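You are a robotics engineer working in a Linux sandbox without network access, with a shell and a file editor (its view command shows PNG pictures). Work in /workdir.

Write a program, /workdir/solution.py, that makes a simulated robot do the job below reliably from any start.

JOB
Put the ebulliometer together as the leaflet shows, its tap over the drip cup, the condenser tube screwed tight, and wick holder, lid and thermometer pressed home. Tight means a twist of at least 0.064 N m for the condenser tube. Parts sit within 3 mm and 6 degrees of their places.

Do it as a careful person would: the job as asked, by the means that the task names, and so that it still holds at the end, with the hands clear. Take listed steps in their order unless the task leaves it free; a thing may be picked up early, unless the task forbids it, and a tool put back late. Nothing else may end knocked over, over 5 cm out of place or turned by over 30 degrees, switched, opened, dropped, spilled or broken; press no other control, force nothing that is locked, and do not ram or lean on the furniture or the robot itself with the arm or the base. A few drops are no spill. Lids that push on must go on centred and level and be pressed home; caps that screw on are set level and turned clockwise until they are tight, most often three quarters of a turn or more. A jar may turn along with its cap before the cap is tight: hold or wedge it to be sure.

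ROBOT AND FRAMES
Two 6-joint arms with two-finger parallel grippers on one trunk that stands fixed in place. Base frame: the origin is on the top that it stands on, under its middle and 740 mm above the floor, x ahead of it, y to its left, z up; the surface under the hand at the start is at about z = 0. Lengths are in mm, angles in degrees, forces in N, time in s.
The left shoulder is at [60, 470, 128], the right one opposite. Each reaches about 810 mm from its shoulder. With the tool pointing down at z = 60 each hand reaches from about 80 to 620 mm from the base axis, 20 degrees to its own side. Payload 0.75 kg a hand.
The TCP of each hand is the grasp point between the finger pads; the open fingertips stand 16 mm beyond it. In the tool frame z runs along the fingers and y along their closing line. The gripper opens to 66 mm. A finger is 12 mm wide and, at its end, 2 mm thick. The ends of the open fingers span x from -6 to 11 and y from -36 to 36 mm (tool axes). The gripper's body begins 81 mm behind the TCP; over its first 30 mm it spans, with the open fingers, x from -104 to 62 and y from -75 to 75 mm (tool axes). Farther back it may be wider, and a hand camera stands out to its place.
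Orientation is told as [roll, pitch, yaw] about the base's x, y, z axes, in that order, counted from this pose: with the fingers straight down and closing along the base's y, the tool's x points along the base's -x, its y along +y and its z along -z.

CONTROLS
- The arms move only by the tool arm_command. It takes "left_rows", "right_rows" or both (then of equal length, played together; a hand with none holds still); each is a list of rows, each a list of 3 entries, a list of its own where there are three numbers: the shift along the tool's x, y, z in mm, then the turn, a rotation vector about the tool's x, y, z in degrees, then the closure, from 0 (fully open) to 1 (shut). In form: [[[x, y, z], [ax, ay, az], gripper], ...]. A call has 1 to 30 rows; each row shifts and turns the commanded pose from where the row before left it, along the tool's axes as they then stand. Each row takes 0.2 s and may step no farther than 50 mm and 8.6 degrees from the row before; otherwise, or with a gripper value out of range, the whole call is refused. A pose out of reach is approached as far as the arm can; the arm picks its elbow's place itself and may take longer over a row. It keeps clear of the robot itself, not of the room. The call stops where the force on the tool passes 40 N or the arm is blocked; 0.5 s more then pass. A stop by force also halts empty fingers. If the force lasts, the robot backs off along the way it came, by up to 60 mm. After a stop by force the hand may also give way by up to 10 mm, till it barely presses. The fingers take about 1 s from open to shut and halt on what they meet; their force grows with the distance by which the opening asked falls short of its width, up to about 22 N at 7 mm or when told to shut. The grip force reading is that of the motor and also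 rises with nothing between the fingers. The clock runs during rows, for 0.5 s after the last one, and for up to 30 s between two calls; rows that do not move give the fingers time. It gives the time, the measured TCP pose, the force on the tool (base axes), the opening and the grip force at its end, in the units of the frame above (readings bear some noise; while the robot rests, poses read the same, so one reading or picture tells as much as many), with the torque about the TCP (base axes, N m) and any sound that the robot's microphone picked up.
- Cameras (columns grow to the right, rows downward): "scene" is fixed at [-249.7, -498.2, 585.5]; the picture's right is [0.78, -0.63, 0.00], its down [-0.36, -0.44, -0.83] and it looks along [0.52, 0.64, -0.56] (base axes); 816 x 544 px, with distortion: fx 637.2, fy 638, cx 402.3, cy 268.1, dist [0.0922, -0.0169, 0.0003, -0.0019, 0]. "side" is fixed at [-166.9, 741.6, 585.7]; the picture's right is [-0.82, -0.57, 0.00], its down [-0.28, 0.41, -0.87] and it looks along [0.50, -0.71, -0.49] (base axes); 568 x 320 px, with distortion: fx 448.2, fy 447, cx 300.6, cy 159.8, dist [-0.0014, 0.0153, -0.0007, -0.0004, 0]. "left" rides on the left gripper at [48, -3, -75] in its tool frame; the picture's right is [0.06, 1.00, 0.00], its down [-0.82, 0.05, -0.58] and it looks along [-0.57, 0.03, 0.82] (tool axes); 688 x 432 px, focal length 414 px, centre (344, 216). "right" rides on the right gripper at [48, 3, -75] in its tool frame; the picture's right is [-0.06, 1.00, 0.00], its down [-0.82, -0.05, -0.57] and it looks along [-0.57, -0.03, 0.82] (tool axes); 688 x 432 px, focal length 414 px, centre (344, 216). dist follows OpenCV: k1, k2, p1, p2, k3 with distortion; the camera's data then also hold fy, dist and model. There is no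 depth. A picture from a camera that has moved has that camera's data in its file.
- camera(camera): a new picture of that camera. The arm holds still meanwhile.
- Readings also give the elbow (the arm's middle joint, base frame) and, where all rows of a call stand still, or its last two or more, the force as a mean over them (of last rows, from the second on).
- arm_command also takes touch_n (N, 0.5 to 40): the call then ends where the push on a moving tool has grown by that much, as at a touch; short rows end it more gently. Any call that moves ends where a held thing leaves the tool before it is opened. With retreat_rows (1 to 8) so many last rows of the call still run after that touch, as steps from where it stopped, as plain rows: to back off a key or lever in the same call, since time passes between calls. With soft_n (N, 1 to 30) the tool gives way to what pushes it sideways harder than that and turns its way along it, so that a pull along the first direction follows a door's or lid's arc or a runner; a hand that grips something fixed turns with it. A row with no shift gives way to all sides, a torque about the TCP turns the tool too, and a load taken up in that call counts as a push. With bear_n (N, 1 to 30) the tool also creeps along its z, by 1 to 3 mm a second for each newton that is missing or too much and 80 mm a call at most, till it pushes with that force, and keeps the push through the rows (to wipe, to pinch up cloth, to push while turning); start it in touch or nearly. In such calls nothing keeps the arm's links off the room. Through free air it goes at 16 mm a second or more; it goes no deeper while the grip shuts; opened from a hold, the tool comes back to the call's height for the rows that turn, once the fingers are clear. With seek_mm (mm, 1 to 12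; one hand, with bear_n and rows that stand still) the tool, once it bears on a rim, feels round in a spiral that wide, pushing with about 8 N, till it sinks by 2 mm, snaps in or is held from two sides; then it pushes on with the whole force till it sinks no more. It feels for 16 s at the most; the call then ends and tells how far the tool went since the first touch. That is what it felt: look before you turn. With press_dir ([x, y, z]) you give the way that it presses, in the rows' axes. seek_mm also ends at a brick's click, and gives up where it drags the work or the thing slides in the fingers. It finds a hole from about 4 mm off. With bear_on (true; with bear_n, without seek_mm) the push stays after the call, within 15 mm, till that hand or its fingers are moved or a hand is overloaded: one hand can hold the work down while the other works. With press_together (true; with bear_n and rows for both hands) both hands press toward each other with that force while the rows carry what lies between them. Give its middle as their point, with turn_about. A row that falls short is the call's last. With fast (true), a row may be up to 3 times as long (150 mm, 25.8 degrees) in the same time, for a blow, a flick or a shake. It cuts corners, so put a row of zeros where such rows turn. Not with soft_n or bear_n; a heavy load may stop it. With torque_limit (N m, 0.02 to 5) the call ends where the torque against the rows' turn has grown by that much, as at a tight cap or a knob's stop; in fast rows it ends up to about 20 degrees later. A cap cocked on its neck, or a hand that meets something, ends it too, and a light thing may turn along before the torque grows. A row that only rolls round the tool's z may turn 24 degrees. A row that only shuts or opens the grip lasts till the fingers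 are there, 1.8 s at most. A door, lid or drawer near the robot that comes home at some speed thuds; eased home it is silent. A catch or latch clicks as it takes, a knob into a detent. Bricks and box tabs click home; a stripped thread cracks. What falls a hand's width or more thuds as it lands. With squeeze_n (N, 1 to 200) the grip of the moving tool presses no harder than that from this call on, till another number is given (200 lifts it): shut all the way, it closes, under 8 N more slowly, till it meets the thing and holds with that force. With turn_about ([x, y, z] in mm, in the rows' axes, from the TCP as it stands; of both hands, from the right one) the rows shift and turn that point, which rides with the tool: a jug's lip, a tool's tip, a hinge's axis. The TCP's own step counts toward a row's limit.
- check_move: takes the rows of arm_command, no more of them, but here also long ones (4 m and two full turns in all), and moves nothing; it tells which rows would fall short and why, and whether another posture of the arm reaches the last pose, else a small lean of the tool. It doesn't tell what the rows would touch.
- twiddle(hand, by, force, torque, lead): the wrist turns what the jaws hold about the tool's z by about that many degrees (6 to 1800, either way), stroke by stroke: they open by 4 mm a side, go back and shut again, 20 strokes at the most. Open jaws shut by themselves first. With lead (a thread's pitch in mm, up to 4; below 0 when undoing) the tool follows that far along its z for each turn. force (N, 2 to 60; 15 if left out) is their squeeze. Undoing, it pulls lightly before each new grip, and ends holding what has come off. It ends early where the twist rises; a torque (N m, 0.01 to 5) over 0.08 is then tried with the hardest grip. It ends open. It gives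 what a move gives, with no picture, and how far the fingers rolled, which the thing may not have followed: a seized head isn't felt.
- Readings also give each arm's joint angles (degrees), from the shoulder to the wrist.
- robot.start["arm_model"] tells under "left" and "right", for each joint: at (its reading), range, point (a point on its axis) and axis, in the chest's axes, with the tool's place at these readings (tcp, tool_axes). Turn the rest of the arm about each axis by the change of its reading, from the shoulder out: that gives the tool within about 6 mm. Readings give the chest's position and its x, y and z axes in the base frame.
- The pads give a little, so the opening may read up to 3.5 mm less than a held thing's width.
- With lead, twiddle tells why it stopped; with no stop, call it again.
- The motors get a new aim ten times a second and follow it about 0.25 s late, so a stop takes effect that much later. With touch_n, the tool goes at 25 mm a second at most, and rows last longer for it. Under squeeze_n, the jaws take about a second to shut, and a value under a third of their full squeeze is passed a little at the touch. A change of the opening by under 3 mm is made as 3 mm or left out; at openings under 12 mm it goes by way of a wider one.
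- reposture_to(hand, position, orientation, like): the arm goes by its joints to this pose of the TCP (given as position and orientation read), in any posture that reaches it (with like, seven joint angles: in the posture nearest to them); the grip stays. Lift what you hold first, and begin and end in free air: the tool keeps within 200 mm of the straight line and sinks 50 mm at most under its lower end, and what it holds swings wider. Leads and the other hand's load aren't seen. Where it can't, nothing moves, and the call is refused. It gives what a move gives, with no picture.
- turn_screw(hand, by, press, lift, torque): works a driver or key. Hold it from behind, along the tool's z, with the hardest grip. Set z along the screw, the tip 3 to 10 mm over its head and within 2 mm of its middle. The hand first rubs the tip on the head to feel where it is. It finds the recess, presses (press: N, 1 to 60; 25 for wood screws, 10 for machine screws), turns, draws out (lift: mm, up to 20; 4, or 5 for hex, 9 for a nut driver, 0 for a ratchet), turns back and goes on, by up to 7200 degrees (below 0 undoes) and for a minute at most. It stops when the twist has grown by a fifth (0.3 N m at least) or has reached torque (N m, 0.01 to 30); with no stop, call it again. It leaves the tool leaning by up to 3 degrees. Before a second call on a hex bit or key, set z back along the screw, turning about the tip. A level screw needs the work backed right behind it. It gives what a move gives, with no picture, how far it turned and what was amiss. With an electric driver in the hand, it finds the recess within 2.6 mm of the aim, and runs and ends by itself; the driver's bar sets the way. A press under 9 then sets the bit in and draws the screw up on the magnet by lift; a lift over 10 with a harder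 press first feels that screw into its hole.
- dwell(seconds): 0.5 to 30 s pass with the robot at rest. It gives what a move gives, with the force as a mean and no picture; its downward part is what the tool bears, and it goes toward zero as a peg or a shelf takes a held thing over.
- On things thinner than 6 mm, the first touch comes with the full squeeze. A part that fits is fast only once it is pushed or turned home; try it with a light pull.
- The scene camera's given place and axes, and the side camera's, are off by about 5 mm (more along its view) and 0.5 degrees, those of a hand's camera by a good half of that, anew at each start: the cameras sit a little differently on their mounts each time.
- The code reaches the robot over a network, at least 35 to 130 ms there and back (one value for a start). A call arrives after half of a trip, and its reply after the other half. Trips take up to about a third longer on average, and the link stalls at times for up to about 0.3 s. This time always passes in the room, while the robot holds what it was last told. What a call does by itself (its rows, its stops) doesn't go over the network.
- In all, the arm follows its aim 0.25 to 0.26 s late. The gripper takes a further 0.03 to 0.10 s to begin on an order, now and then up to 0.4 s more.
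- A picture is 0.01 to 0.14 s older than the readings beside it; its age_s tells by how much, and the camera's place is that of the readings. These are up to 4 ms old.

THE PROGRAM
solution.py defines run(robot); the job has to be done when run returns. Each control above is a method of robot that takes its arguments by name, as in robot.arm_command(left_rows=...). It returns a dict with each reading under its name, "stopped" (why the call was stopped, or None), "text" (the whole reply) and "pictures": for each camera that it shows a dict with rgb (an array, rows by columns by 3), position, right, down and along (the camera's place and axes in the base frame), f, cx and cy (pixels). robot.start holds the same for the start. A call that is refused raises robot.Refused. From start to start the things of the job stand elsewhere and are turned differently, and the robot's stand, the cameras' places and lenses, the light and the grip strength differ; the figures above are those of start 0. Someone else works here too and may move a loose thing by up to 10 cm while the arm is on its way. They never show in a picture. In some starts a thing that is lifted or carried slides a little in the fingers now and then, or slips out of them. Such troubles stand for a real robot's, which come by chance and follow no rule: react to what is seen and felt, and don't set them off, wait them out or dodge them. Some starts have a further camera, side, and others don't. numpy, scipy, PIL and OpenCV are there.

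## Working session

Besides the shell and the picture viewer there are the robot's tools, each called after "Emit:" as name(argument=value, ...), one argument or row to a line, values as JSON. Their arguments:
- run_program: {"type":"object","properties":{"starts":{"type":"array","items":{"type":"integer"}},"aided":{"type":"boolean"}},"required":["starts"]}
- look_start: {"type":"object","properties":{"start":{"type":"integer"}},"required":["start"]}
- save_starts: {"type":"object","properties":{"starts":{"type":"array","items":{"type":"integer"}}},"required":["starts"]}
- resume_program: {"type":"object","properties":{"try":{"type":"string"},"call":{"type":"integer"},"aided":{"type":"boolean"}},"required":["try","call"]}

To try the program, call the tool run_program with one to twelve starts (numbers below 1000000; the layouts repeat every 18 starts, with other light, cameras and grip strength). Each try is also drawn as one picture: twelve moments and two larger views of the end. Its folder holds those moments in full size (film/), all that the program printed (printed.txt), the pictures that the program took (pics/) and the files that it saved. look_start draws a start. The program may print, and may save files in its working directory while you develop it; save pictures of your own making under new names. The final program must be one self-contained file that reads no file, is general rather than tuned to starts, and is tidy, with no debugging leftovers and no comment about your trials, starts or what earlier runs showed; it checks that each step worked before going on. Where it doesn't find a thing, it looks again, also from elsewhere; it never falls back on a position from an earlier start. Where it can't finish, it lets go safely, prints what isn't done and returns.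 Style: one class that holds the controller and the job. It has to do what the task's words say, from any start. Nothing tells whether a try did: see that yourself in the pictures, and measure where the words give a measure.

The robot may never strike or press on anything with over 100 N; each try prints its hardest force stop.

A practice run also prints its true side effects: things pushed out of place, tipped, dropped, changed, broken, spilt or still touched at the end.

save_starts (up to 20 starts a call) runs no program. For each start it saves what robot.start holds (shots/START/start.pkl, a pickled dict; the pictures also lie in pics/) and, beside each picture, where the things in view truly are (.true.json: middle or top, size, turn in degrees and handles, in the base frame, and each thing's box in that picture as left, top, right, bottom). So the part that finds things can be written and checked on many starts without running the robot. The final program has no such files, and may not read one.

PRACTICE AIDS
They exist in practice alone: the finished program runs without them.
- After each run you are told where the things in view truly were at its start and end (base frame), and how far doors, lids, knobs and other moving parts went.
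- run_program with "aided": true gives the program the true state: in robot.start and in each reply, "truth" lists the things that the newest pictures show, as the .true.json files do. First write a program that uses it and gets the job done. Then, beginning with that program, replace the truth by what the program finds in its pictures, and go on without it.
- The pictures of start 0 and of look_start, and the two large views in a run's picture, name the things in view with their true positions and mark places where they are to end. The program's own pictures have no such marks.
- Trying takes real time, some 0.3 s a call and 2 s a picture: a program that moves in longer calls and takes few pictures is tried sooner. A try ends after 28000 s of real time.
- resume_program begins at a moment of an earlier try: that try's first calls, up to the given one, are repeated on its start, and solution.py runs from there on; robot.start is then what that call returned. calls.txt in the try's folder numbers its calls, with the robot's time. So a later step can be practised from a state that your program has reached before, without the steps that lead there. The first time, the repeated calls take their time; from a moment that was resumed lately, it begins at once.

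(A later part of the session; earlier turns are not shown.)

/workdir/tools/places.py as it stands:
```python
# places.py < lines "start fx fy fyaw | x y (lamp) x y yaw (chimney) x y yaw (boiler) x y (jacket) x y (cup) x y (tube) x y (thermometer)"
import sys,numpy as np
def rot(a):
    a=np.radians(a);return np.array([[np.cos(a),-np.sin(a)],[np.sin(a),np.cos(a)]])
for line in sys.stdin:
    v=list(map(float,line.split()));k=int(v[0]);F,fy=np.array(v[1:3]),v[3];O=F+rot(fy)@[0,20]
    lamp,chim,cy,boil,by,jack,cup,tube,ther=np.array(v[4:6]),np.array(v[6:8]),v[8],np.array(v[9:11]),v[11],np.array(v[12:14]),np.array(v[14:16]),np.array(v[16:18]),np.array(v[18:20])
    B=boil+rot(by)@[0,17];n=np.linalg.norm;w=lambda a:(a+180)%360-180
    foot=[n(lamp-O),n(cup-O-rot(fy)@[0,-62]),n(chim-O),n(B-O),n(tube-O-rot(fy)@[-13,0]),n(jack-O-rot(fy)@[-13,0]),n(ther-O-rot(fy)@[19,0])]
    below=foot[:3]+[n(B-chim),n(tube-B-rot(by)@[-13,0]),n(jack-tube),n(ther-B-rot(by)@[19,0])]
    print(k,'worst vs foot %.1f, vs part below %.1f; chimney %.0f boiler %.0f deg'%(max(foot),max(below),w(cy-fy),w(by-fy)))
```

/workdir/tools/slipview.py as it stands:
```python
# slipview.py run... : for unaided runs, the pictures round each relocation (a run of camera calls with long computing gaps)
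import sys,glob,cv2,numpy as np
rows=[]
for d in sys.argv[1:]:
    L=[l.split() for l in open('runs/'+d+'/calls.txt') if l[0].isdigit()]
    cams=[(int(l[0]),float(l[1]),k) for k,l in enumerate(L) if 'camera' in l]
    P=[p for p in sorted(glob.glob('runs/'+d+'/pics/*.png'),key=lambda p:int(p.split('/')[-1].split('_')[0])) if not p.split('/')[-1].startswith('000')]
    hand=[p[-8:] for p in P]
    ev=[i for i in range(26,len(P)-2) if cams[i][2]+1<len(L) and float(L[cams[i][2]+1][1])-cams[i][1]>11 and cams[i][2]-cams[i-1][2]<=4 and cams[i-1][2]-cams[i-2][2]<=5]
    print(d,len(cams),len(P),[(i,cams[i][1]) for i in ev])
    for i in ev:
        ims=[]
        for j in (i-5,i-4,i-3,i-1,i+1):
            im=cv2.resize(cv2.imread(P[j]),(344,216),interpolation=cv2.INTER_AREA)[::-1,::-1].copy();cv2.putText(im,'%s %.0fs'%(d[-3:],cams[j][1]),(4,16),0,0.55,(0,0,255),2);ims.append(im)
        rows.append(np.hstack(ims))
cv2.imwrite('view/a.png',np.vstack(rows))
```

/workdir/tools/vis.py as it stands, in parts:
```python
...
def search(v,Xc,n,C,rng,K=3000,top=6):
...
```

View /workdir/view/a.png

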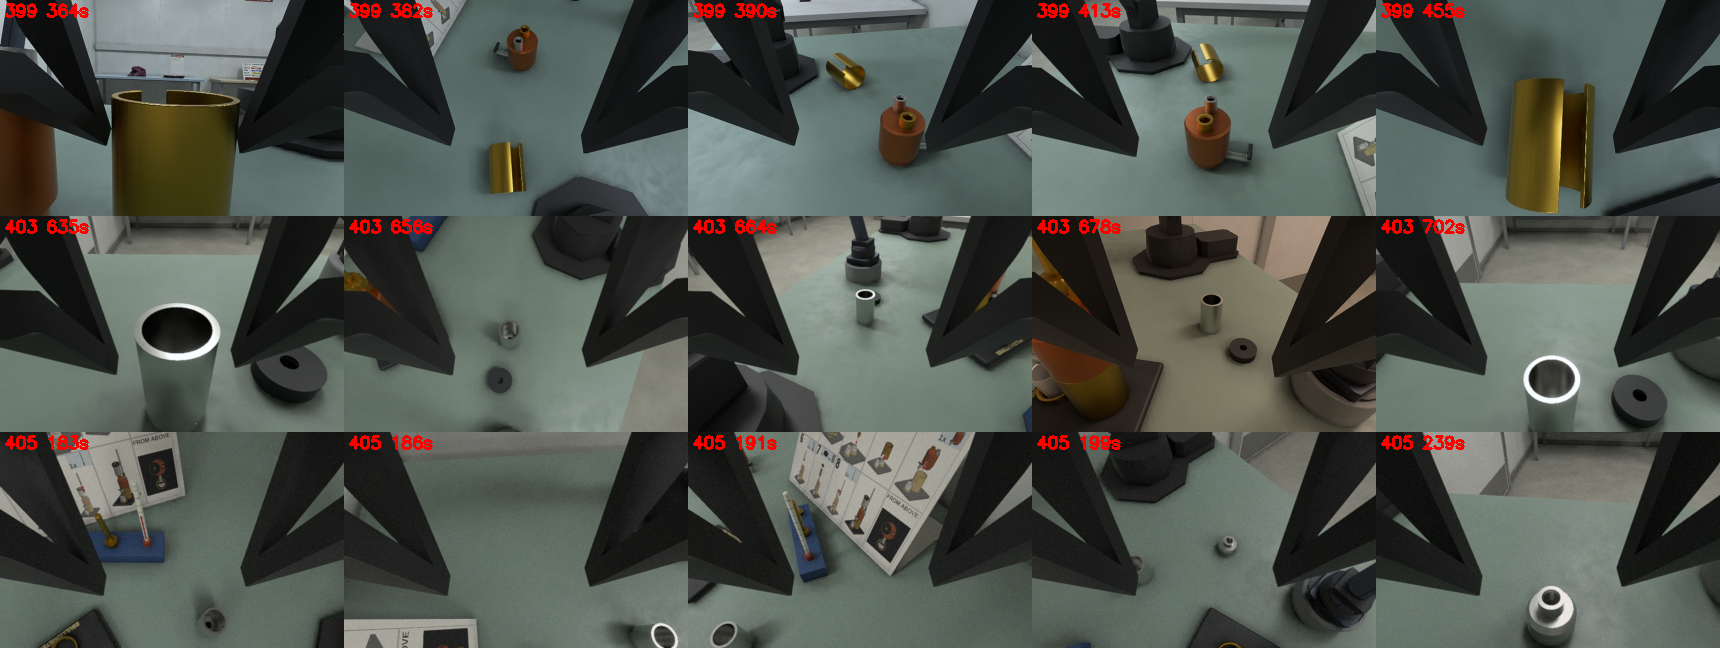

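Emit:
run_program(
  starts=[408,409,410,411,412,413,414,415,416,417,418,419],
)

```text
start 408: the program ran to its end; ended at 932 s after 615 calls; force stops 0; side effects: none; picture: runs/056_start408/film.png
truly, at the start (base frame, mm): ebulliometer foot middle [200.0, -97.0, 13.0], turned 67.0 degrees; spirit lamp middle [416.0, -88.0, 17.0], turned 21.0 degrees; slotted chimney middle [468.0, 84.0, 38.0], turned -94.0 degrees; copper boiler middle [381.0, 231.0, 47.0], turned -132.0 degrees; cooling jacket middle [332.0, 59.0, 31.0], turned -29.0 degrees; drip cup middle [268.0, 110.0, 19.0], turned 2.0 degrees; wick holder middle [280.0, -265.0, 38.0], turned -70.0 degrees; condenser tube middle [302.0, -327.0, 74.0], turned -70.0 degrees; jacket lid middle [462.0, -179.0, 7.0], turned 124.0 degrees; thermometer middle [324.0, -388.0, 105.0], turned -70.0 degrees; thermometer holder middle [302.0, -327.0, 17.0], turned -70.0 degrees; ebulliometer leaflet middle [634.0, -69.0, 133.0], turned -85.0 degrees
truly, at the end (base frame, mm): ebulliometer foot middle [200.0, -97.0, 13.0], turned 67.0 degrees; spirit lamp middle [182.0, -90.0, 32.0], turned -31.0 degrees; slotted chimney middle [182.0, -88.0, 53.0], turned 67.0 degrees; copper boiler middle [198.0, -96.0, 119.0], turned 67.0 degrees; cooling jacket middle [178.0, -101.0, 204.0], turned -137.0 degrees; drip cup middle [238.0, -115.0, 34.0], turned -59.0 degrees; wick holder middle [182.0, -90.0, 53.0], turned 111.0 degrees; condenser tube middle [178.0, -101.0, 199.0], turned 96.0 degrees; jacket lid middle [178.0, -101.0, 234.0], turned -115.0 degrees; thermometer middle [190.0, -72.0, 236.0], turned 97.0 degrees; thermometer holder middle [302.0, -328.0, 17.0], turned -70.0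 degrees
The ebulliometer is assembled.

start 409: the program ran to its end; ended at 860 s after 569 calls; force stops 0; side effects: none; picture: runs/056_start409/film.png
truly, at the start (base frame, mm): ebulliometer foot middle [181.0, -122.0, 13.0], turned 73.0 degrees; spirit lamp middle [163.0, 40.0, 17.0], turned -149.0 degrees; slotted chimney middle [214.0, 261.0, 38.0], turned 157.0 degrees; copper boiler middle [374.0, 17.0, 47.0], turned -165.0 degrees; cooling jacket middle [227.0, -448.0, 31.0], turned 134.0 degrees; drip cup middle [458.0, 177.0, 19.0], turned 153.0 degrees; wick holder middle [384.0, -194.0, 38.0], turned -106.0 degrees; condenser tube middle [366.0, -257.0, 74.0], turned -106.0 degrees; jacket lid middle [288.0, 6.0, 7.0], turned -109.0 degrees; thermometer middle [348.0, -319.0, 105.0], turned -106.0 degrees; thermometer holder middle [366.0, -257.0, 17.0], turned -106.0 degrees; ebulliometer leaflet middle [632.0, -149.0, 133.0], turned -100.0 degrees
truly, at the end (base frame, mm): ebulliometer foot middle [181.0, -122.0, 13.0], turned 73.0 degrees; spirit lamp middle [161.0, -117.0, 32.0], turned -74.0 degrees; slotted chimney middle [162.0, -115.0, 53.0], turned 74.0 degrees; copper boiler middle [179.0, -121.0, 119.0], turned 73.0 degrees; cooling jacket middle [159.0, -128.0, 204.0], turned -24.0 degrees; drip cup middle [222.0, -135.0, 34.0], turned -175.0 degrees; wick holder middle [161.0, -117.0, 53.0], turned 89.0 degrees; condenser tube middle [159.0, -129.0, 199.0], turned 57.0 degrees; jacket lid middle [159.0, -128.0, 234.0], turned -120.0 degrees; thermometer middle [168.0, -99.0, 236.0], turned -77.0 degrees; thermometer holder middle [365.0, -258.0, 17.0], turned -106.0 degrees
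The ebulliometer is assembled.

start 410: the program ran to its end; ended at 966 s after 602 calls; force stops 0; side effects: none; picture: runs/056_start410/film.png
truly, at the start (base frame, mm): ebulliometer foot middle [267.0, -84.0, 13.0], turned -179.0 degrees; spirit lamp middle [184.0, 40.0, 17.0], turned -154.0 degrees; slotted chimney middle [107.0, 211.0, 38.0], turned -150.0 degrees; copper boiler middle [332.0, 178.0, 47.0], turned -139.0 degrees; cooling jacket middle [116.0, -231.0, 31.0], turned 41.0 degrees; drip cup middle [441.0, 178.0, 19.0], turned 105.0 degrees; wick holder middle [418.0, -213.0, 38.0], turned -116.0 degrees; condenser tube middle [390.0, -272.0, 74.0], turned -116.0 degrees; jacket lid middle [273.0, -267.0, 7.0], turned 78.0 degrees; thermometer middle [361.0, -330.0, 105.0], turned -116.0 degrees; thermometer holder middle [390.0, -272.0, 17.0], turned -116.0 degrees; ebulliometer leaflet middle [644.0, 12.0, 133.0], turned -85.0 degrees
truly, at the end (base frame, mm): ebulliometer foot middle [267.0, -84.0, 13.0], turned -179.0 degrees; spirit lamp middle [266.0, -105.0, 32.0], turned -104.0 degrees; slotted chimney middle [267.0, -104.0, 53.0], turned -178.0 degrees; copper boiler middle [267.0, -86.0, 119.0], turned -178.0 degrees; cooling jacket middle [281.0, -102.0, 204.0], turned 110.0 degrees; drip cup middle [267.0, -43.0, 34.0], turned 113.0 degrees; condenser tube middle [280.0, -102.0, 199.0], turned -61.0 degrees; jacket lid middle [281.0, -102.0, 234.0], turned 152.0 degrees; thermometer middle [248.0, -103.0, 236.0], turned -57.0 degrees; thermometer holder middle [390.0, -272.0, 17.0], turned -116.0 degrees
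Trying again: the fingers do not hold the boiler.
The ebulliometer is assembled.

start 411: the program ran to its end; ended at 883 s after 597 calls; force stops 0; side effects: none; picture: runs/056_start411/film.png
truly, at the start (base frame, mm): ebulliometer foot middle [358.0, -147.0, 13.0], turned 0.0 degrees; spirit lamp middle [157.0, 59.0, 17.0], turned -128.0 degrees; slotted chimney middle [228.0, 247.0, 38.0], turned -159.0 degrees; copper boiler middle [436.0, 9.0, 47.0], turned -153.0 degrees; cooling jacket middle [233.0, -517.0, 31.0], turned 46.0 degrees; drip cup middle [375.0, 132.0, 19.0], turned 62.0 degrees; wick holder middle [451.0, -293.0, 38.0], turned -104.0 degrees; condenser tube middle [435.0, -356.0, 74.0], turned -104.0 degrees; jacket lid middle [166.0, -289.0, 7.0], turned 10.0 degrees; thermometer middle [419.0, -419.0, 105.0], turned -104.0 degrees; thermometer holder middle [435.0, -356.0, 17.0], turned -104.0 degrees
truly, at the end (base frame, mm): ebulliometer foot middle [358.0, -147.0, 13.0], turned 0.0 degrees; slotted chimney middle [359.0, -126.0, 53.0], turned 1.0 degrees; copper boiler middle [359.0, -144.0, 119.0], turned 1.0 degrees; cooling jacket middle [346.0, -127.0, 204.0], turned -157.0 degrees; drip cup middle [359.0, -189.0, 34.0], turned 16.0 degrees; condenser tube middle [346.0, -127.0, 199.0], turned -58.0 degrees; jacket lid middle [346.0, -127.0, 234.0], turned -121.0 degrees; thermometer middle [378.0, -127.0, 236.0], turned 48.0 degrees; thermometer holder middle [433.0, -357.0, 17.0], turned -104.0 degrees
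The ebulliometer is assembled.

start 412: the program ran to its end; ended at 933 s after 595 calls; force stops 0; side effects: none; picture: runs/056_start412/film.png
truly, at the start (base frame, mm): ebulliometer foot middle [246.0, 17.0, 13.0], turned 140.0 degrees; spirit lamp middle [243.0, 333.0, 17.0], turned 70.0 degrees; slotted chimney middle [443.0, 21.0, 38.0], turned -106.0 degrees; copper boiler middle [425.0, 167.0, 47.0], turned 138.0 degrees; cooling jacket middle [222.0, -149.0, 31.0], turned 41.0 degrees; drip cup middle [232.0, 197.0, 19.0], turned 26.0 degrees; wick holder middle [344.0, -287.0, 38.0], turned -66.0 degrees; condenser tube middle [370.0, -346.0, 74.0], turned -66.0 degrees; jacket lid middle [365.0, -192.0, 7.0], turned -150.0 degrees; thermometer middle [396.0, -406.0, 105.0], turned -66.0 degrees; ebulliometer leaflet middle [608.0, 23.0, 133.0], turned -91.0 degrees; thermometer holder middle [370.0, -346.0, 17.0], turned -66.0 degrees
truly, at the end (base frame, mm): ebulliometer foot middle [246.0, 17.0, 13.0], turned 140.0 degrees; spirit lamp middle [232.0, 0.0, 32.0], turned -171.0 degrees; slotted chimney middle [233.0, 2.0, 53.0], turned 140.0 degrees; copper boiler middle [244.0, 14.0, 119.0], turned 141.0 degrees; cooling jacket middle [244.0, -6.0, 204.0], turned -37.0 degrees; drip cup middle [272.0, 48.0, 34.0], turned 78.0 degrees; wick holder middle [232.0, 0.0, 53.0], turned 110.0 degrees; condenser tube middle [244.0, -7.0, 199.0], turned 96.0 degrees; jacket lid middle [244.0, -6.0, 234.0], turned -45.0 degrees; thermometer middle [219.0, 12.0, 236.0], turned 100.0 degrees; thermometer holder middle [369.0, -347.0, 17.0], turned -66.0 degrees
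The ebulliometer is assembled.

start 413: the program ran to its end; ended at 995 s after 601 calls; force stops 0; side effects: none; picture: runs/056_start413/film.png
truly, at the start (base frame, mm): ebulliometer foot middle [345.0, 58.0, 13.0], turned -179.0 degrees; spirit lamp middle [516.0, 288.0, 17.0], turned 105.0 degrees; slotted chimney middle [20.0, 203.0, 38.0], turned 121.0 degrees; copper boiler middle [301.0, 392.0, 47.0], turned 104.0 degrees; cooling jacket middle [108.0, 155.0, 31.0], turned -140.0 degrees; drip cup middle [385.0, 210.0, 19.0], turned 15.0 degrees; wick holder middle [394.0, -73.0, 38.0], turned -101.0 degrees; condenser tube middle [382.0, -137.0, 74.0], turned -101.0 degrees; jacket lid middle [135.0, -144.0, 7.0], turned -117.0 degrees; thermometer middle [370.0, -201.0, 105.0], turned -101.0 degrees; thermometer holder middle [382.0, -137.0, 17.0], turned -101.0 degrees; ebulliometer leaflet middle [569.0, -10.0, 133.0], turned -95.0 degrees
truly, at the end (base frame, mm): ebulliometer foot middle [345.0, 58.0, 13.0], turned -179.0 degrees; spirit lamp middle [344.0, 37.0, 32.0], turned 71.0 degrees; slotted chimney middle [345.0, 38.0, 53.0], turned -179.0 degrees; copper boiler middle [345.0, 54.0, 119.0], turned -179.0 degrees; cooling jacket middle [359.0, 37.0, 204.0], turned -84.0 degrees; drip cup middle [344.0, 99.0, 34.0], turned -106.0 degrees; wick holder middle [344.0, 37.0, 53.0], turned -44.0 degrees; condenser tube middle [358.0, 38.0, 199.0], turned -75.0 degrees; jacket lid middle [359.0, 37.0, 234.0], turned -81.0 degrees; thermometer middle [327.0, 37.0, 236.0], turned -91.0 degrees
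Trying again: the left arm was stopped: stopped in row 2 (left hand): the held thing left the tool; the commanded pose is now the measured one.
The ebulliometer is assembled.

start 414: the program ran to its end; ended at 872 s after 565 calls; force stops 0; side effects: none; picture: runs/056_start414/film.png
truly, at the start (base frame, mm): ebulliometer foot middle [296.0, 75.0, 13.0], turned -175.0 degrees; spirit lamp middle [57.0, 181.0, 17.0], turned 129.0 degrees; slotted chimney middle [184.0, 220.0, 38.0], turned 87.0 degrees; copper boiler middle [430.0, 406.0, 47.0], turned 84.0 degrees; cooling jacket middle [424.0, -185.0, 31.0], turned 99.0 degrees; drip cup middle [170.0, 126.0, 19.0], turned -131.0 degrees; wick holder middle [297.0, -74.0, 38.0], turned -87.0 degrees; condenser tube middle [300.0, -139.0, 74.0], turned -87.0 degrees; jacket lid middle [150.0, -221.0, 7.0], turned -138.0 degrees; thermometer middle [304.0, -204.0, 105.0], turned -87.0 degrees; ebulliometer leaflet middle [518.0, 74.0, 133.0], turned -87.0 degrees; thermometer holder middle [300.0, -139.0, 17.0], turned -87.0 degrees
truly, at the end (base frame, mm): ebulliometer foot middle [296.0, 75.0, 13.0], turned -175.0 degrees; spirit lamp middle [298.0, 54.0, 32.0], turned -60.0 degrees; slotted chimney middle [298.0, 55.0, 53.0], turned -175.0 degrees; copper boiler middle [295.0, 71.0, 119.0], turned -173.0 degrees; cooling jacket middle [310.0, 57.0, 204.0], turned 74.0 degrees; drip cup middle [292.0, 116.0, 34.0], turned -116.0 degrees; wick holder middle [298.0, 54.0, 53.0], turned -160.0 degrees; condenser tube middle [310.0, 56.0, 199.0], turned 22.0 degrees; jacket lid middle [310.0, 57.0, 234.0], turned -85.0 degrees; thermometer middle [278.0, 52.0, 236.0],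 turned 38.0 degrees
The ebulliometer is assembled.

start 415: the program ran to its end; ended at 886 s after 596 calls; force stops 0; side effects: none; picture: runs/056_start415/film.png
truly, at the start (base frame, mm): ebulliometer foot middle [266.0, -19.0, 13.0], turned -29.0 degrees; spirit lamp middle [238.0, 314.0, 17.0], turned -177.0 degrees; slotted chimney middle [199.0, 225.0, 38.0], turned 56.0 degrees; copper boiler middle [352.0, 179.0, 47.0], turned -91.0 degrees; cooling jacket middle [101.0, -90.0, 31.0], turned -5.0 degrees; drip cup middle [443.0, 99.0, 19.0], turned -134.0 degrees; wick holder middle [377.0, -224.0, 38.0], turned -85.0 degrees; condenser tube middle [383.0, -289.0, 74.0], turned -85.0 degrees; jacket lid middle [426.0, -133.0, 7.0], turned -74.0 degrees; thermometer middle [389.0, -354.0, 105.0], turned -85.0 degrees; thermometer holder middle [383.0, -289.0, 17.0], turned -85.0 degrees; ebulliometer leaflet middle [598.0, 13.0, 133.0], turned -94.0 degrees
truly, at the end (base frame, mm): ebulliometer foot middle [266.0, -19.0, 13.0], turned -29.0 degrees; spirit lamp middle [276.0, 0.0, 32.0], turned -80.0 degrees; slotted chimney middle [277.0, -1.0, 53.0], turned -30.0 degrees; copper boiler middle [269.0, -16.0, 119.0], turned -29.0 degrees; cooling jacket middle [265.0, 6.0, 204.0], turned -39.0 degrees; drip cup middle [246.0, -57.0, 34.0], turned -150.0 degrees; condenser tube middle [265.0, 5.0, 199.0], turned 61.0 degrees; jacket lid middle [265.0, 6.0, 234.0], turned -106.0 degrees; thermometer middle [293.0, -11.0, 236.0], turned 0.0 degrees; thermometer holder middle [383.0, -290.0, 17.0], turned -84.0 degrees
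The ebulliometer is assembled.

start 416: the program ran to its end; ended at 892 s after 593 calls; force stops 0; side effects: none; picture: runs/056_start416/film.png
truly, at the start (base frame, mm): ebulliometer foot middle [268.0, 20.0, 13.0], turned 107.0 degrees; spirit lamp middle [69.0, 301.0, 17.0], turned 177.0 degrees; slotted chimney middle [422.0, 172.0, 38.0], turned -158.0 degrees; copper boiler middle [287.0, 284.0, 47.0], turned 26.0 degrees; cooling jacket middle [360.0, -239.0, 31.0], turned 179.0 degrees; drip cup middle [54.0, 71.0, 19.0], turned -73.0 degrees; wick holder middle [269.0, -177.0, 38.0], turned -80.0 degrees; condenser tube middle [280.0, -241.0, 74.0], turned -80.0 degrees; jacket lid middle [59.0, -190.0, 7.0], turned -15.0 degrees; thermometer middle [292.0, -305.0, 105.0], turned -80.0 degrees; thermometer holder middle [280.0, -241.0, 17.0], turned -80.0 degrees; ebulliometer leaflet middle [584.0, -80.0, 133.0], turned -91.0 degrees
truly, at the end (base frame, mm): ebulliometer foot middle [268.0, 19.0, 13.0], turned 107.0 degrees; spirit lamp middle [250.0, 12.0, 32.0], turned -141.0 degrees; slotted chimney middle [249.0, 15.0, 53.0], turned 108.0 degrees; copper boiler middle [266.0, 20.0, 119.0], turned 109.0 degrees; cooling jacket middle [254.0, 1.0, 204.0], turned -57.0 degrees; drip cup middle [308.0, 32.0, 34.0], turned -57.0 degrees; wick holder middle [250.0, 12.0, 53.0], turned -28.0 degrees; condenser tube middle [254.0, 2.0, 199.0], turned 64.0 degrees; jacket lid middle [254.0, 1.0, 234.0], turned -131.0 degrees; thermometer middle [244.0, 32.0, 236.0], turned 49.0 degrees; thermometer holder middle [280.0, -242.0, 17.0], turned -80.0 degrees
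The ebulliometer is assembled.

start 417: the program ran to its end; ended at 940 s after 638 calls; force stops 0; side effects: none; picture: runs/056_start417/film.png
truly, at the start (base frame, mm): ebulliometer foot middle [86.0, -221.0, 13.0], turned 31.0 degrees; spirit lamp middle [399.0, 134.0, 17.0], turned 35.0 degrees; slotted chimney middle [267.0, 260.0, 38.0], turned -65.0 degrees; copper boiler middle [284.0, 170.0, 47.0], turned 87.0 degrees; cooling jacket middle [398.0, -199.0, 31.0], turned 82.0 degrees; drip cup middle [39.0, 80.0, 19.0], turned 114.0 degrees; wick holder middle [289.0, -172.0, 38.0], turned -94.0 degrees; condenser tube middle [285.0, -237.0, 74.0], turned -94.0 degrees; jacket lid middle [199.0, -60.0, 7.0], turned 53.0 degrees; thermometer middle [281.0, -302.0, 105.0], turned -94.0 degrees; thermometer holder middle [285.0, -237.0, 17.0], turned -94.0 degrees
truly, at the end (base frame, mm): ebulliometer foot middle [86.0, -221.0, 13.0], turned 31.0 degrees; spirit lamp middle [74.0, -204.0, 32.0], turned 11.0 degrees; slotted chimney middle [75.0, -204.0, 53.0], turned 31.0 degrees; copper boiler middle [84.0, -219.0, 119.0], turned 31.0 degrees; cooling jacket middle [64.0, -211.0, 204.0], turned -103.0 degrees; drip cup middle [106.0, -258.0, 34.0], turned 165.0 degrees; wick holder middle [74.0, -204.0, 53.0], turned 121.0 degrees; condenser tube middle [65.0, -211.0, 199.0], turned 106.0 degrees; jacket lid middle [64.0, -211.0, 234.0], turned 74.0 degrees; thermometer middle [92.0, -194.0, 236.0], turned -62.0 degrees; thermometer holder middle [285.0, -239.0, 17.0], turned -94.0 degrees
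The ebulliometer is assembled.

start 418: the program ran to its end; ended at 952 s after 602 calls; force stops 0; side effects: none; picture: runs/056_start418/film.png
truly, at the start (base frame, mm): ebulliometer foot middle [298.0, 221.0, 13.0], turned -21.0 degrees; spirit lamp middle [286.0, 70.0, 17.0], turned -8.0 degrees; slotted chimney middle [107.0, 147.0, 38.0], turned 40.0 degrees; copper boiler middle [305.0, 504.0, 47.0], turned 62.0 degrees; cooling jacket middle [48.0, 229.0, 31.0], turned -158.0 degrees; drip cup middle [323.0, 589.0, 19.0], turned -8.0 degrees; wick holder middle [305.0, -87.0, 38.0], turned -80.0 degrees; condenser tube middle [317.0, -151.0, 74.0], turned -80.0 degrees; jacket lid middle [494.0, -184.0, 7.0], turned -27.0 degrees; thermometer middle [328.0, -215.0, 105.0], turned -80.0 degrees; thermometer holder middle [317.0, -151.0, 17.0], turned -80.0 degrees; ebulliometer leaflet middle [532.0, 300.0, 133.0], turned -88.0 degrees
truly, at the end (base frame, mm): ebulliometer foot middle [298.0, 221.0, 13.0], turned -21.0 degrees; spirit lamp middle [306.0, 238.0, 32.0], turned -25.0 degrees; slotted chimney middle [307.0, 239.0, 53.0], turned -22.0 degrees; copper boiler middle [300.0, 223.0, 119.0], turned -21.0 degrees; cooling jacket middle [295.0, 243.0, 204.0], turned -31.0 degrees; drip cup middle [283.0, 182.0, 34.0], turned 118.0 degrees; wick holder middle [306.0, 238.0, 53.0], turned -158.0 degrees; condenser tube middle [294.0, 244.0, 199.0], turned -126.0 degrees; jacket lid middle [295.0, 243.0, 234.0], turned -47.0 degrees; thermometer middle [324.0, 231.0, 236.0], turned -112.0 degrees; ebulliometer leaflet middle [532.0, 300.0, 133.0], turned -88.0 degrees
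The ebulliometer is assembled.

start 419: the program ran to its end; ended at 948 s after 600 calls; force stops 0; side effects: none; picture: runs/056_start419/film.png
truly, at the start (base frame, mm): ebulliometer foot middle [201.0, 195.0, 13.0], turned -144.0 degrees; spirit lamp middle [162.0, -1.0, 17.0], turned -122.0 degrees; slotted chimney middle [382.0, 187.0, 38.0], turned -94.0 degrees; copper boiler middle [366.0, 303.0, 47.0], turned -90.0 degrees; cooling jacket middle [386.0, 43.0, 31.0], turned 161.0 degrees; drip cup middle [279.0, 340.0, 19.0], turned 14.0 degrees; wick holder middle [355.0, -49.0, 38.0], turned -108.0 degrees; condenser tube middle [335.0, -110.0, 74.0], turned -108.0 degrees; jacket lid middle [159.0, -236.0, 7.0], turned 103.0 degrees; thermometer middle [315.0, -172.0, 105.0], turned -108.0 degrees; thermometer holder middle [335.0, -110.0, 17.0], turned -108.0 degrees; ebulliometer leaflet middle [598.0, 204.0, 133.0], turned -92.0 degrees
truly, at the end (base frame, mm): ebulliometer foot middle [201.0, 195.0, 13.0], turned -144.0 degrees; spirit lamp middle [212.0, 178.0, 32.0], turned 40.0 degrees; slotted chimney middle [212.0, 178.0, 53.0], turned -145.0 degrees; copper boiler middle [202.0, 193.0, 119.0], turned -144.0 degrees; cooling jacket middle [223.0, 186.0, 204.0], turned -179.0 degrees; drip cup middle [176.0, 227.0, 34.0], turned 114.0 degrees; wick holder middle [212.0, 178.0, 53.0], turned -156.0 degrees; condenser tube middle [223.0, 187.0, 199.0], turned -129.0 degrees; jacket lid middle [223.0, 186.0, 234.0], turned 76.0 degrees; thermometer middle [197.0, 169.0, 236.0], turned -160.0 degrees
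The ebulliometer is assembled.
```

```bash
cd /workdir && echo "(411: lamp hidden, chimney's place entered instead)"; python3 tools/places.py <<'EOF'
408 200 -97 67 182 -90 182 -88 67 198 -96 67 178 -101 238 -115 178 -101 190 -72
409 181 -122 73 161 -117 162 -115 74 179 -121 73 159 -128 222 -135 159 -129 168 -99
410 267 -84 -179 266 -105 267 -104 -178 267 -86 -178 281 -102 267 -43 280 -102 248 -103
411 358 -147 0 359 -126 359 -126 1 359 -144 1 346 -127 359 -189 346 -127 378 -127
412 246 17 140 232 0 233 2 140 244 14 141 244 -6 272 48 244 -7 219 12
413 345 58 -179 344 37 345 38 -179 345 54 -179 359 37 344 99 358 38 327 37
414 296 75 -175 298 54 298 55 -175 295 71 -173 310 57 292 116 310 56 278 52
415 266 -19 -29 276 0 277 -1 -30 269 -16 -29 265 6 246 -57 265 5 293 -11
416 268 19 107 250 12 249 15 108 266 20 109 254 1 308 32 254 2 244 32
417 86 -221 31 74 -204 75 -204 31 84 -219 31 64 -211 106 -258 65 -211 92 -194
418 298 221 -21 306 238 307 239 -22 300 223 -21 295 243 283 182 294 244 324 231
419 201 195 -144 212 178 212 178 -145 202 193 -144 223 186 176 227 223 187 197 169
EOF
python3 tools/slipview.py 056_start410 056_start413; cmp solution.py view/solution_054.py && echo same; grep -n "open(\|import \|print(" solution.py; sed -n 1,30p solution.py; tail -8 solution.py; python3 -m pyflakes solution.py 2>&1 | head
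```

```text
(411: lamp hidden, chimney's place entered instead)
408 worst vs foot 1.7, vs part below 1.7; chimney 0 boiler 0 deg
409 worst vs foot 1.2, vs part below 1.3; chimney 1 boiler 0 deg
410 worst vs foot 1.9, vs part below 1.7; chimney 1 boiler 1 deg
411 worst vs foot 1.4, vs part below 1.4; chimney 1 boiler 1 deg
412 worst vs foot 2.0, vs part below 2.0; chimney 0 boiler 1 deg
413 worst vs foot 1.7, vs part below 1.7; chimney 0 boiler 0 deg
414 worst vs foot 1.6, vs part below 1.3; chimney 0 boiler 2 deg
415 worst vs foot 1.6, vs part below 1.5; chimney -1 boiler 0 deg
416 worst vs foot 1.9, vs part below 1.9; chimney 1 boiler 2 deg
417 worst vs foot 1.9, vs part below 1.9; chimney 0 boiler 0 deg
418 worst vs foot 2.4, vs part below 2.0; chimney -1 boiler 0 deg
419 worst vs foot 2.0, vs part below 2.0; chimney -1 boiler 0 deg
056_start410 148 148 [(76, 462.7)]
056_start413 146 146 [(70, 434.7), (73, 484.5)]
same
10:from copy import deepcopy
11:from functools import partial
12:from types import SimpleNamespace
14:import cv2
15:import numpy as np
16:from numpy import radians
17:from numpy.linalg import inv, norm, solve
18:from scipy.sparse.csgraph import shortest_path
19:from scipy.spatial.transform import Rotation
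1819:                print(f"Trying again: {trouble}.")
1836:            print(f"Not done: {', '.join(entry[0] for entry in to_do)}.")
1838:            print("The ebulliometer is assembled.")
"""Assembles an ebulliometer with two arms.

The hand cameras find the parts by their edges. One Kalman filter keeps the poses of the parts
together with the errors of both arms, so that every picture also calibrates the arms. For each
part one hand carries it while the other hand watches it from the side.

Lengths are in mm, angles in radians, forces in N. A pose is a 4 x 4 matrix and a twist is a shift
followed by a rotation vector; most helpers also take whole stacks of them.
"""
from copy import deepcopy
from functools import partial
from types import SimpleNamespace

import cv2
import numpy as np
from numpy import radians
from numpy.linalg import inv, norm, solve
from scipy.sparse.csgraph import shortest_path
from scipy.spatial.transform import Rotation


# ---------------------------------------------------------------- geometry

Z = np.array([0.0, 0.0, 1.0])


def pose(position=(0, 0, 0), axes=np.eye(3)):
    position, axes = np.asarray(position, float), np.asarray(axes, float)
    result = np.zeros(np.broadcast_shapes(position.shape[:-1], axes.shape[:-2]) + (4, 4))
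    result[..., :3, :3], result[..., :3, 3], result[..., 3, 3] = axes, position, 1
        if to_do:
            print(f"Not done: {', '.join(entry[0] for entry in to_do)}.")
        else:
            print("The ebulliometer is assembled.")


def run(robot):
    Assembler(robot).assemble()
python3.13: No module named pyflakes
```

View /workdir/view/a.png

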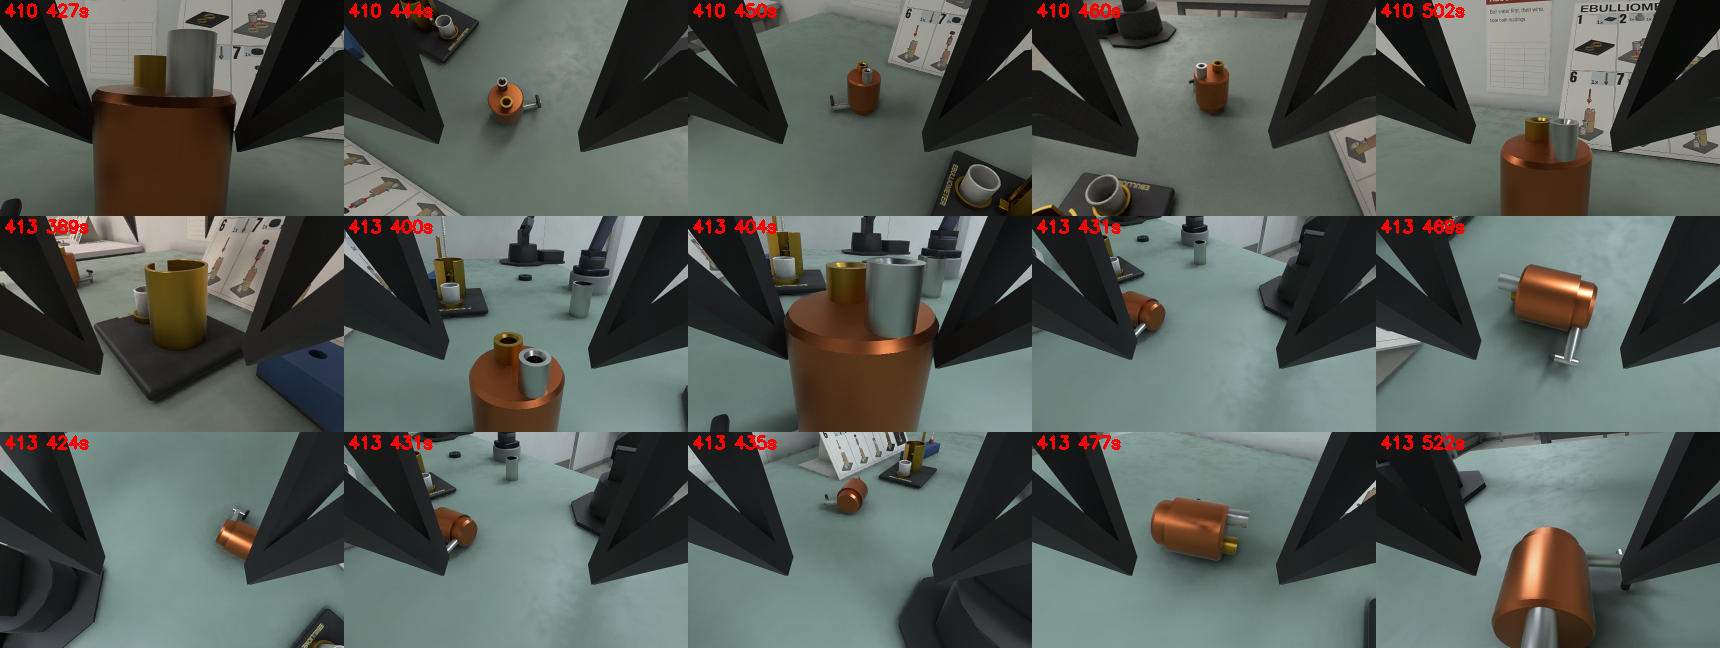

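View /workdir/runs/056_start411/film.png

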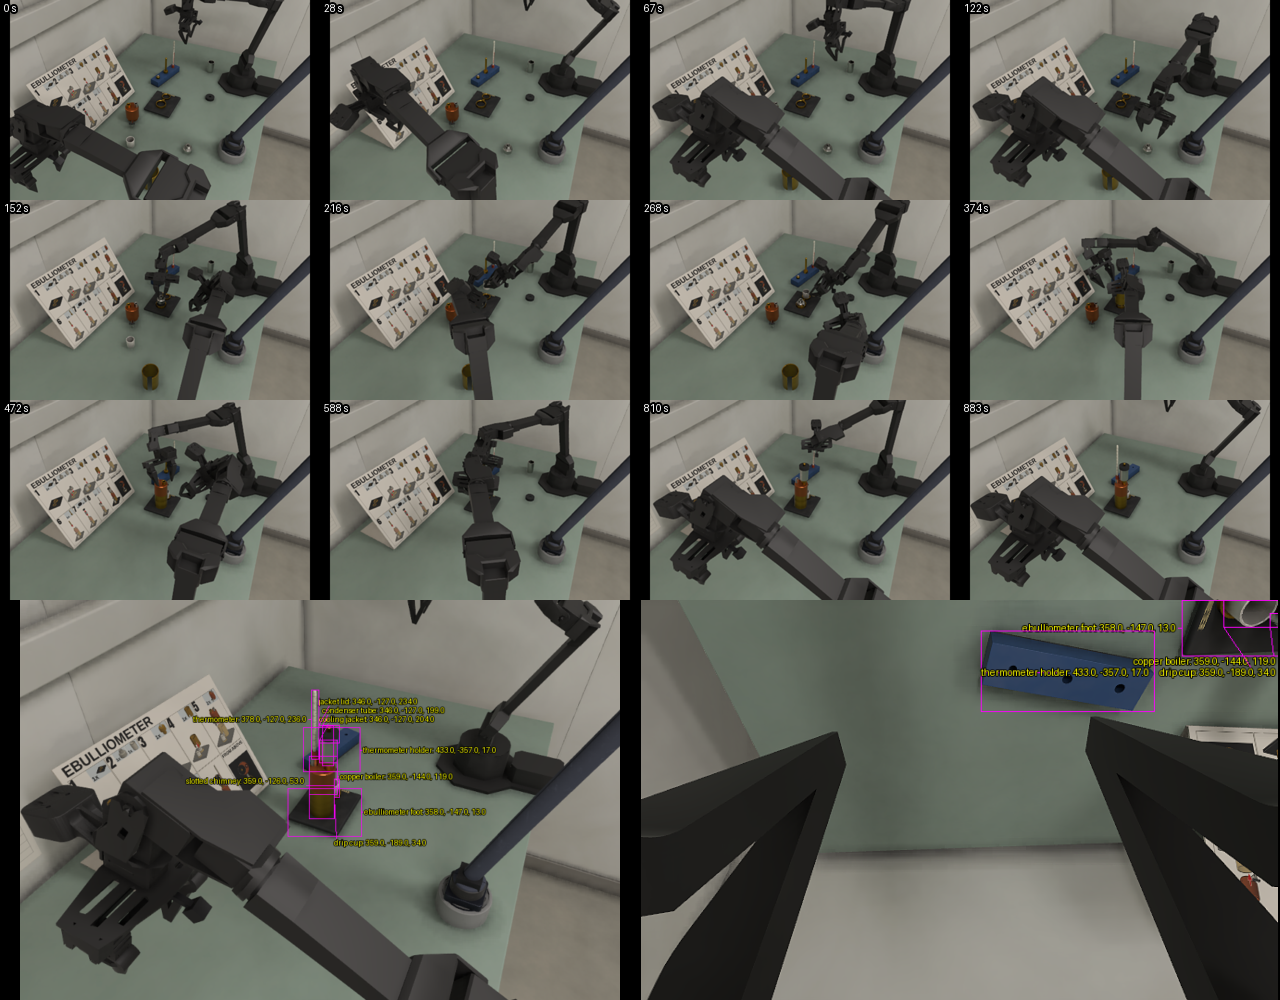

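```bash
cd /workdir && python3 - <<'EOF'
import ast,re,collections
s=open('solution.py').read();t=ast.parse(s)
words=collections.Counter(re.findall(r'\w+',s))
names=[n.name for n in ast.walk(t) if isinstance(n,(ast.FunctionDef,ast.ClassDef))]+[x.id for n in t.body if isinstance(n,ast.Assign) for g in n.targets for x in ast.walk(g) if isinstance(x,ast.Name)]
print('unused:',[n for n in names if words[n]<2]);print('classes:',[n.name for n in t.body if isinstance(n,ast.ClassDef)])
print('long lines:',sum(len(l)>120 for l in s.split('\n')))
print([l.strip() for l in s.split('\n') if re.search(r'truth|debug|trial|pickle|TODO|note\(|imwrite|/workdir',l)])
EOF
cmp solution.py view/solution_054.py && cmp solution.py runs/056_start419/solution.py && echo "solution.py is the tested file"
```

```text
unused: ['run', '__init__']
classes: ['Assembler']
long lines: 0
['trials = np.vstack([np.zeros(6), 1.3 * rng.normal(size=(count, 6))])', 'merit = edge_support(view, frame @ twist(trials @ root.T), points, directions, tolerance)', 'best = trials[np.argsort(0.004 * (trials * trials).sum(1) - merit)[:count // 12 + 10]]', 'trials = np.vstack([best, best.repeat(5, 0) + rng.normal(size=(5 * len(best), 6)) @ jitter.T])', 'for trial in best:', 'if all((trial - other) @ metric @ (trial - other) > 2 for other in distinct):', 'distinct.append(trial)']
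solution.py is the tested file
```

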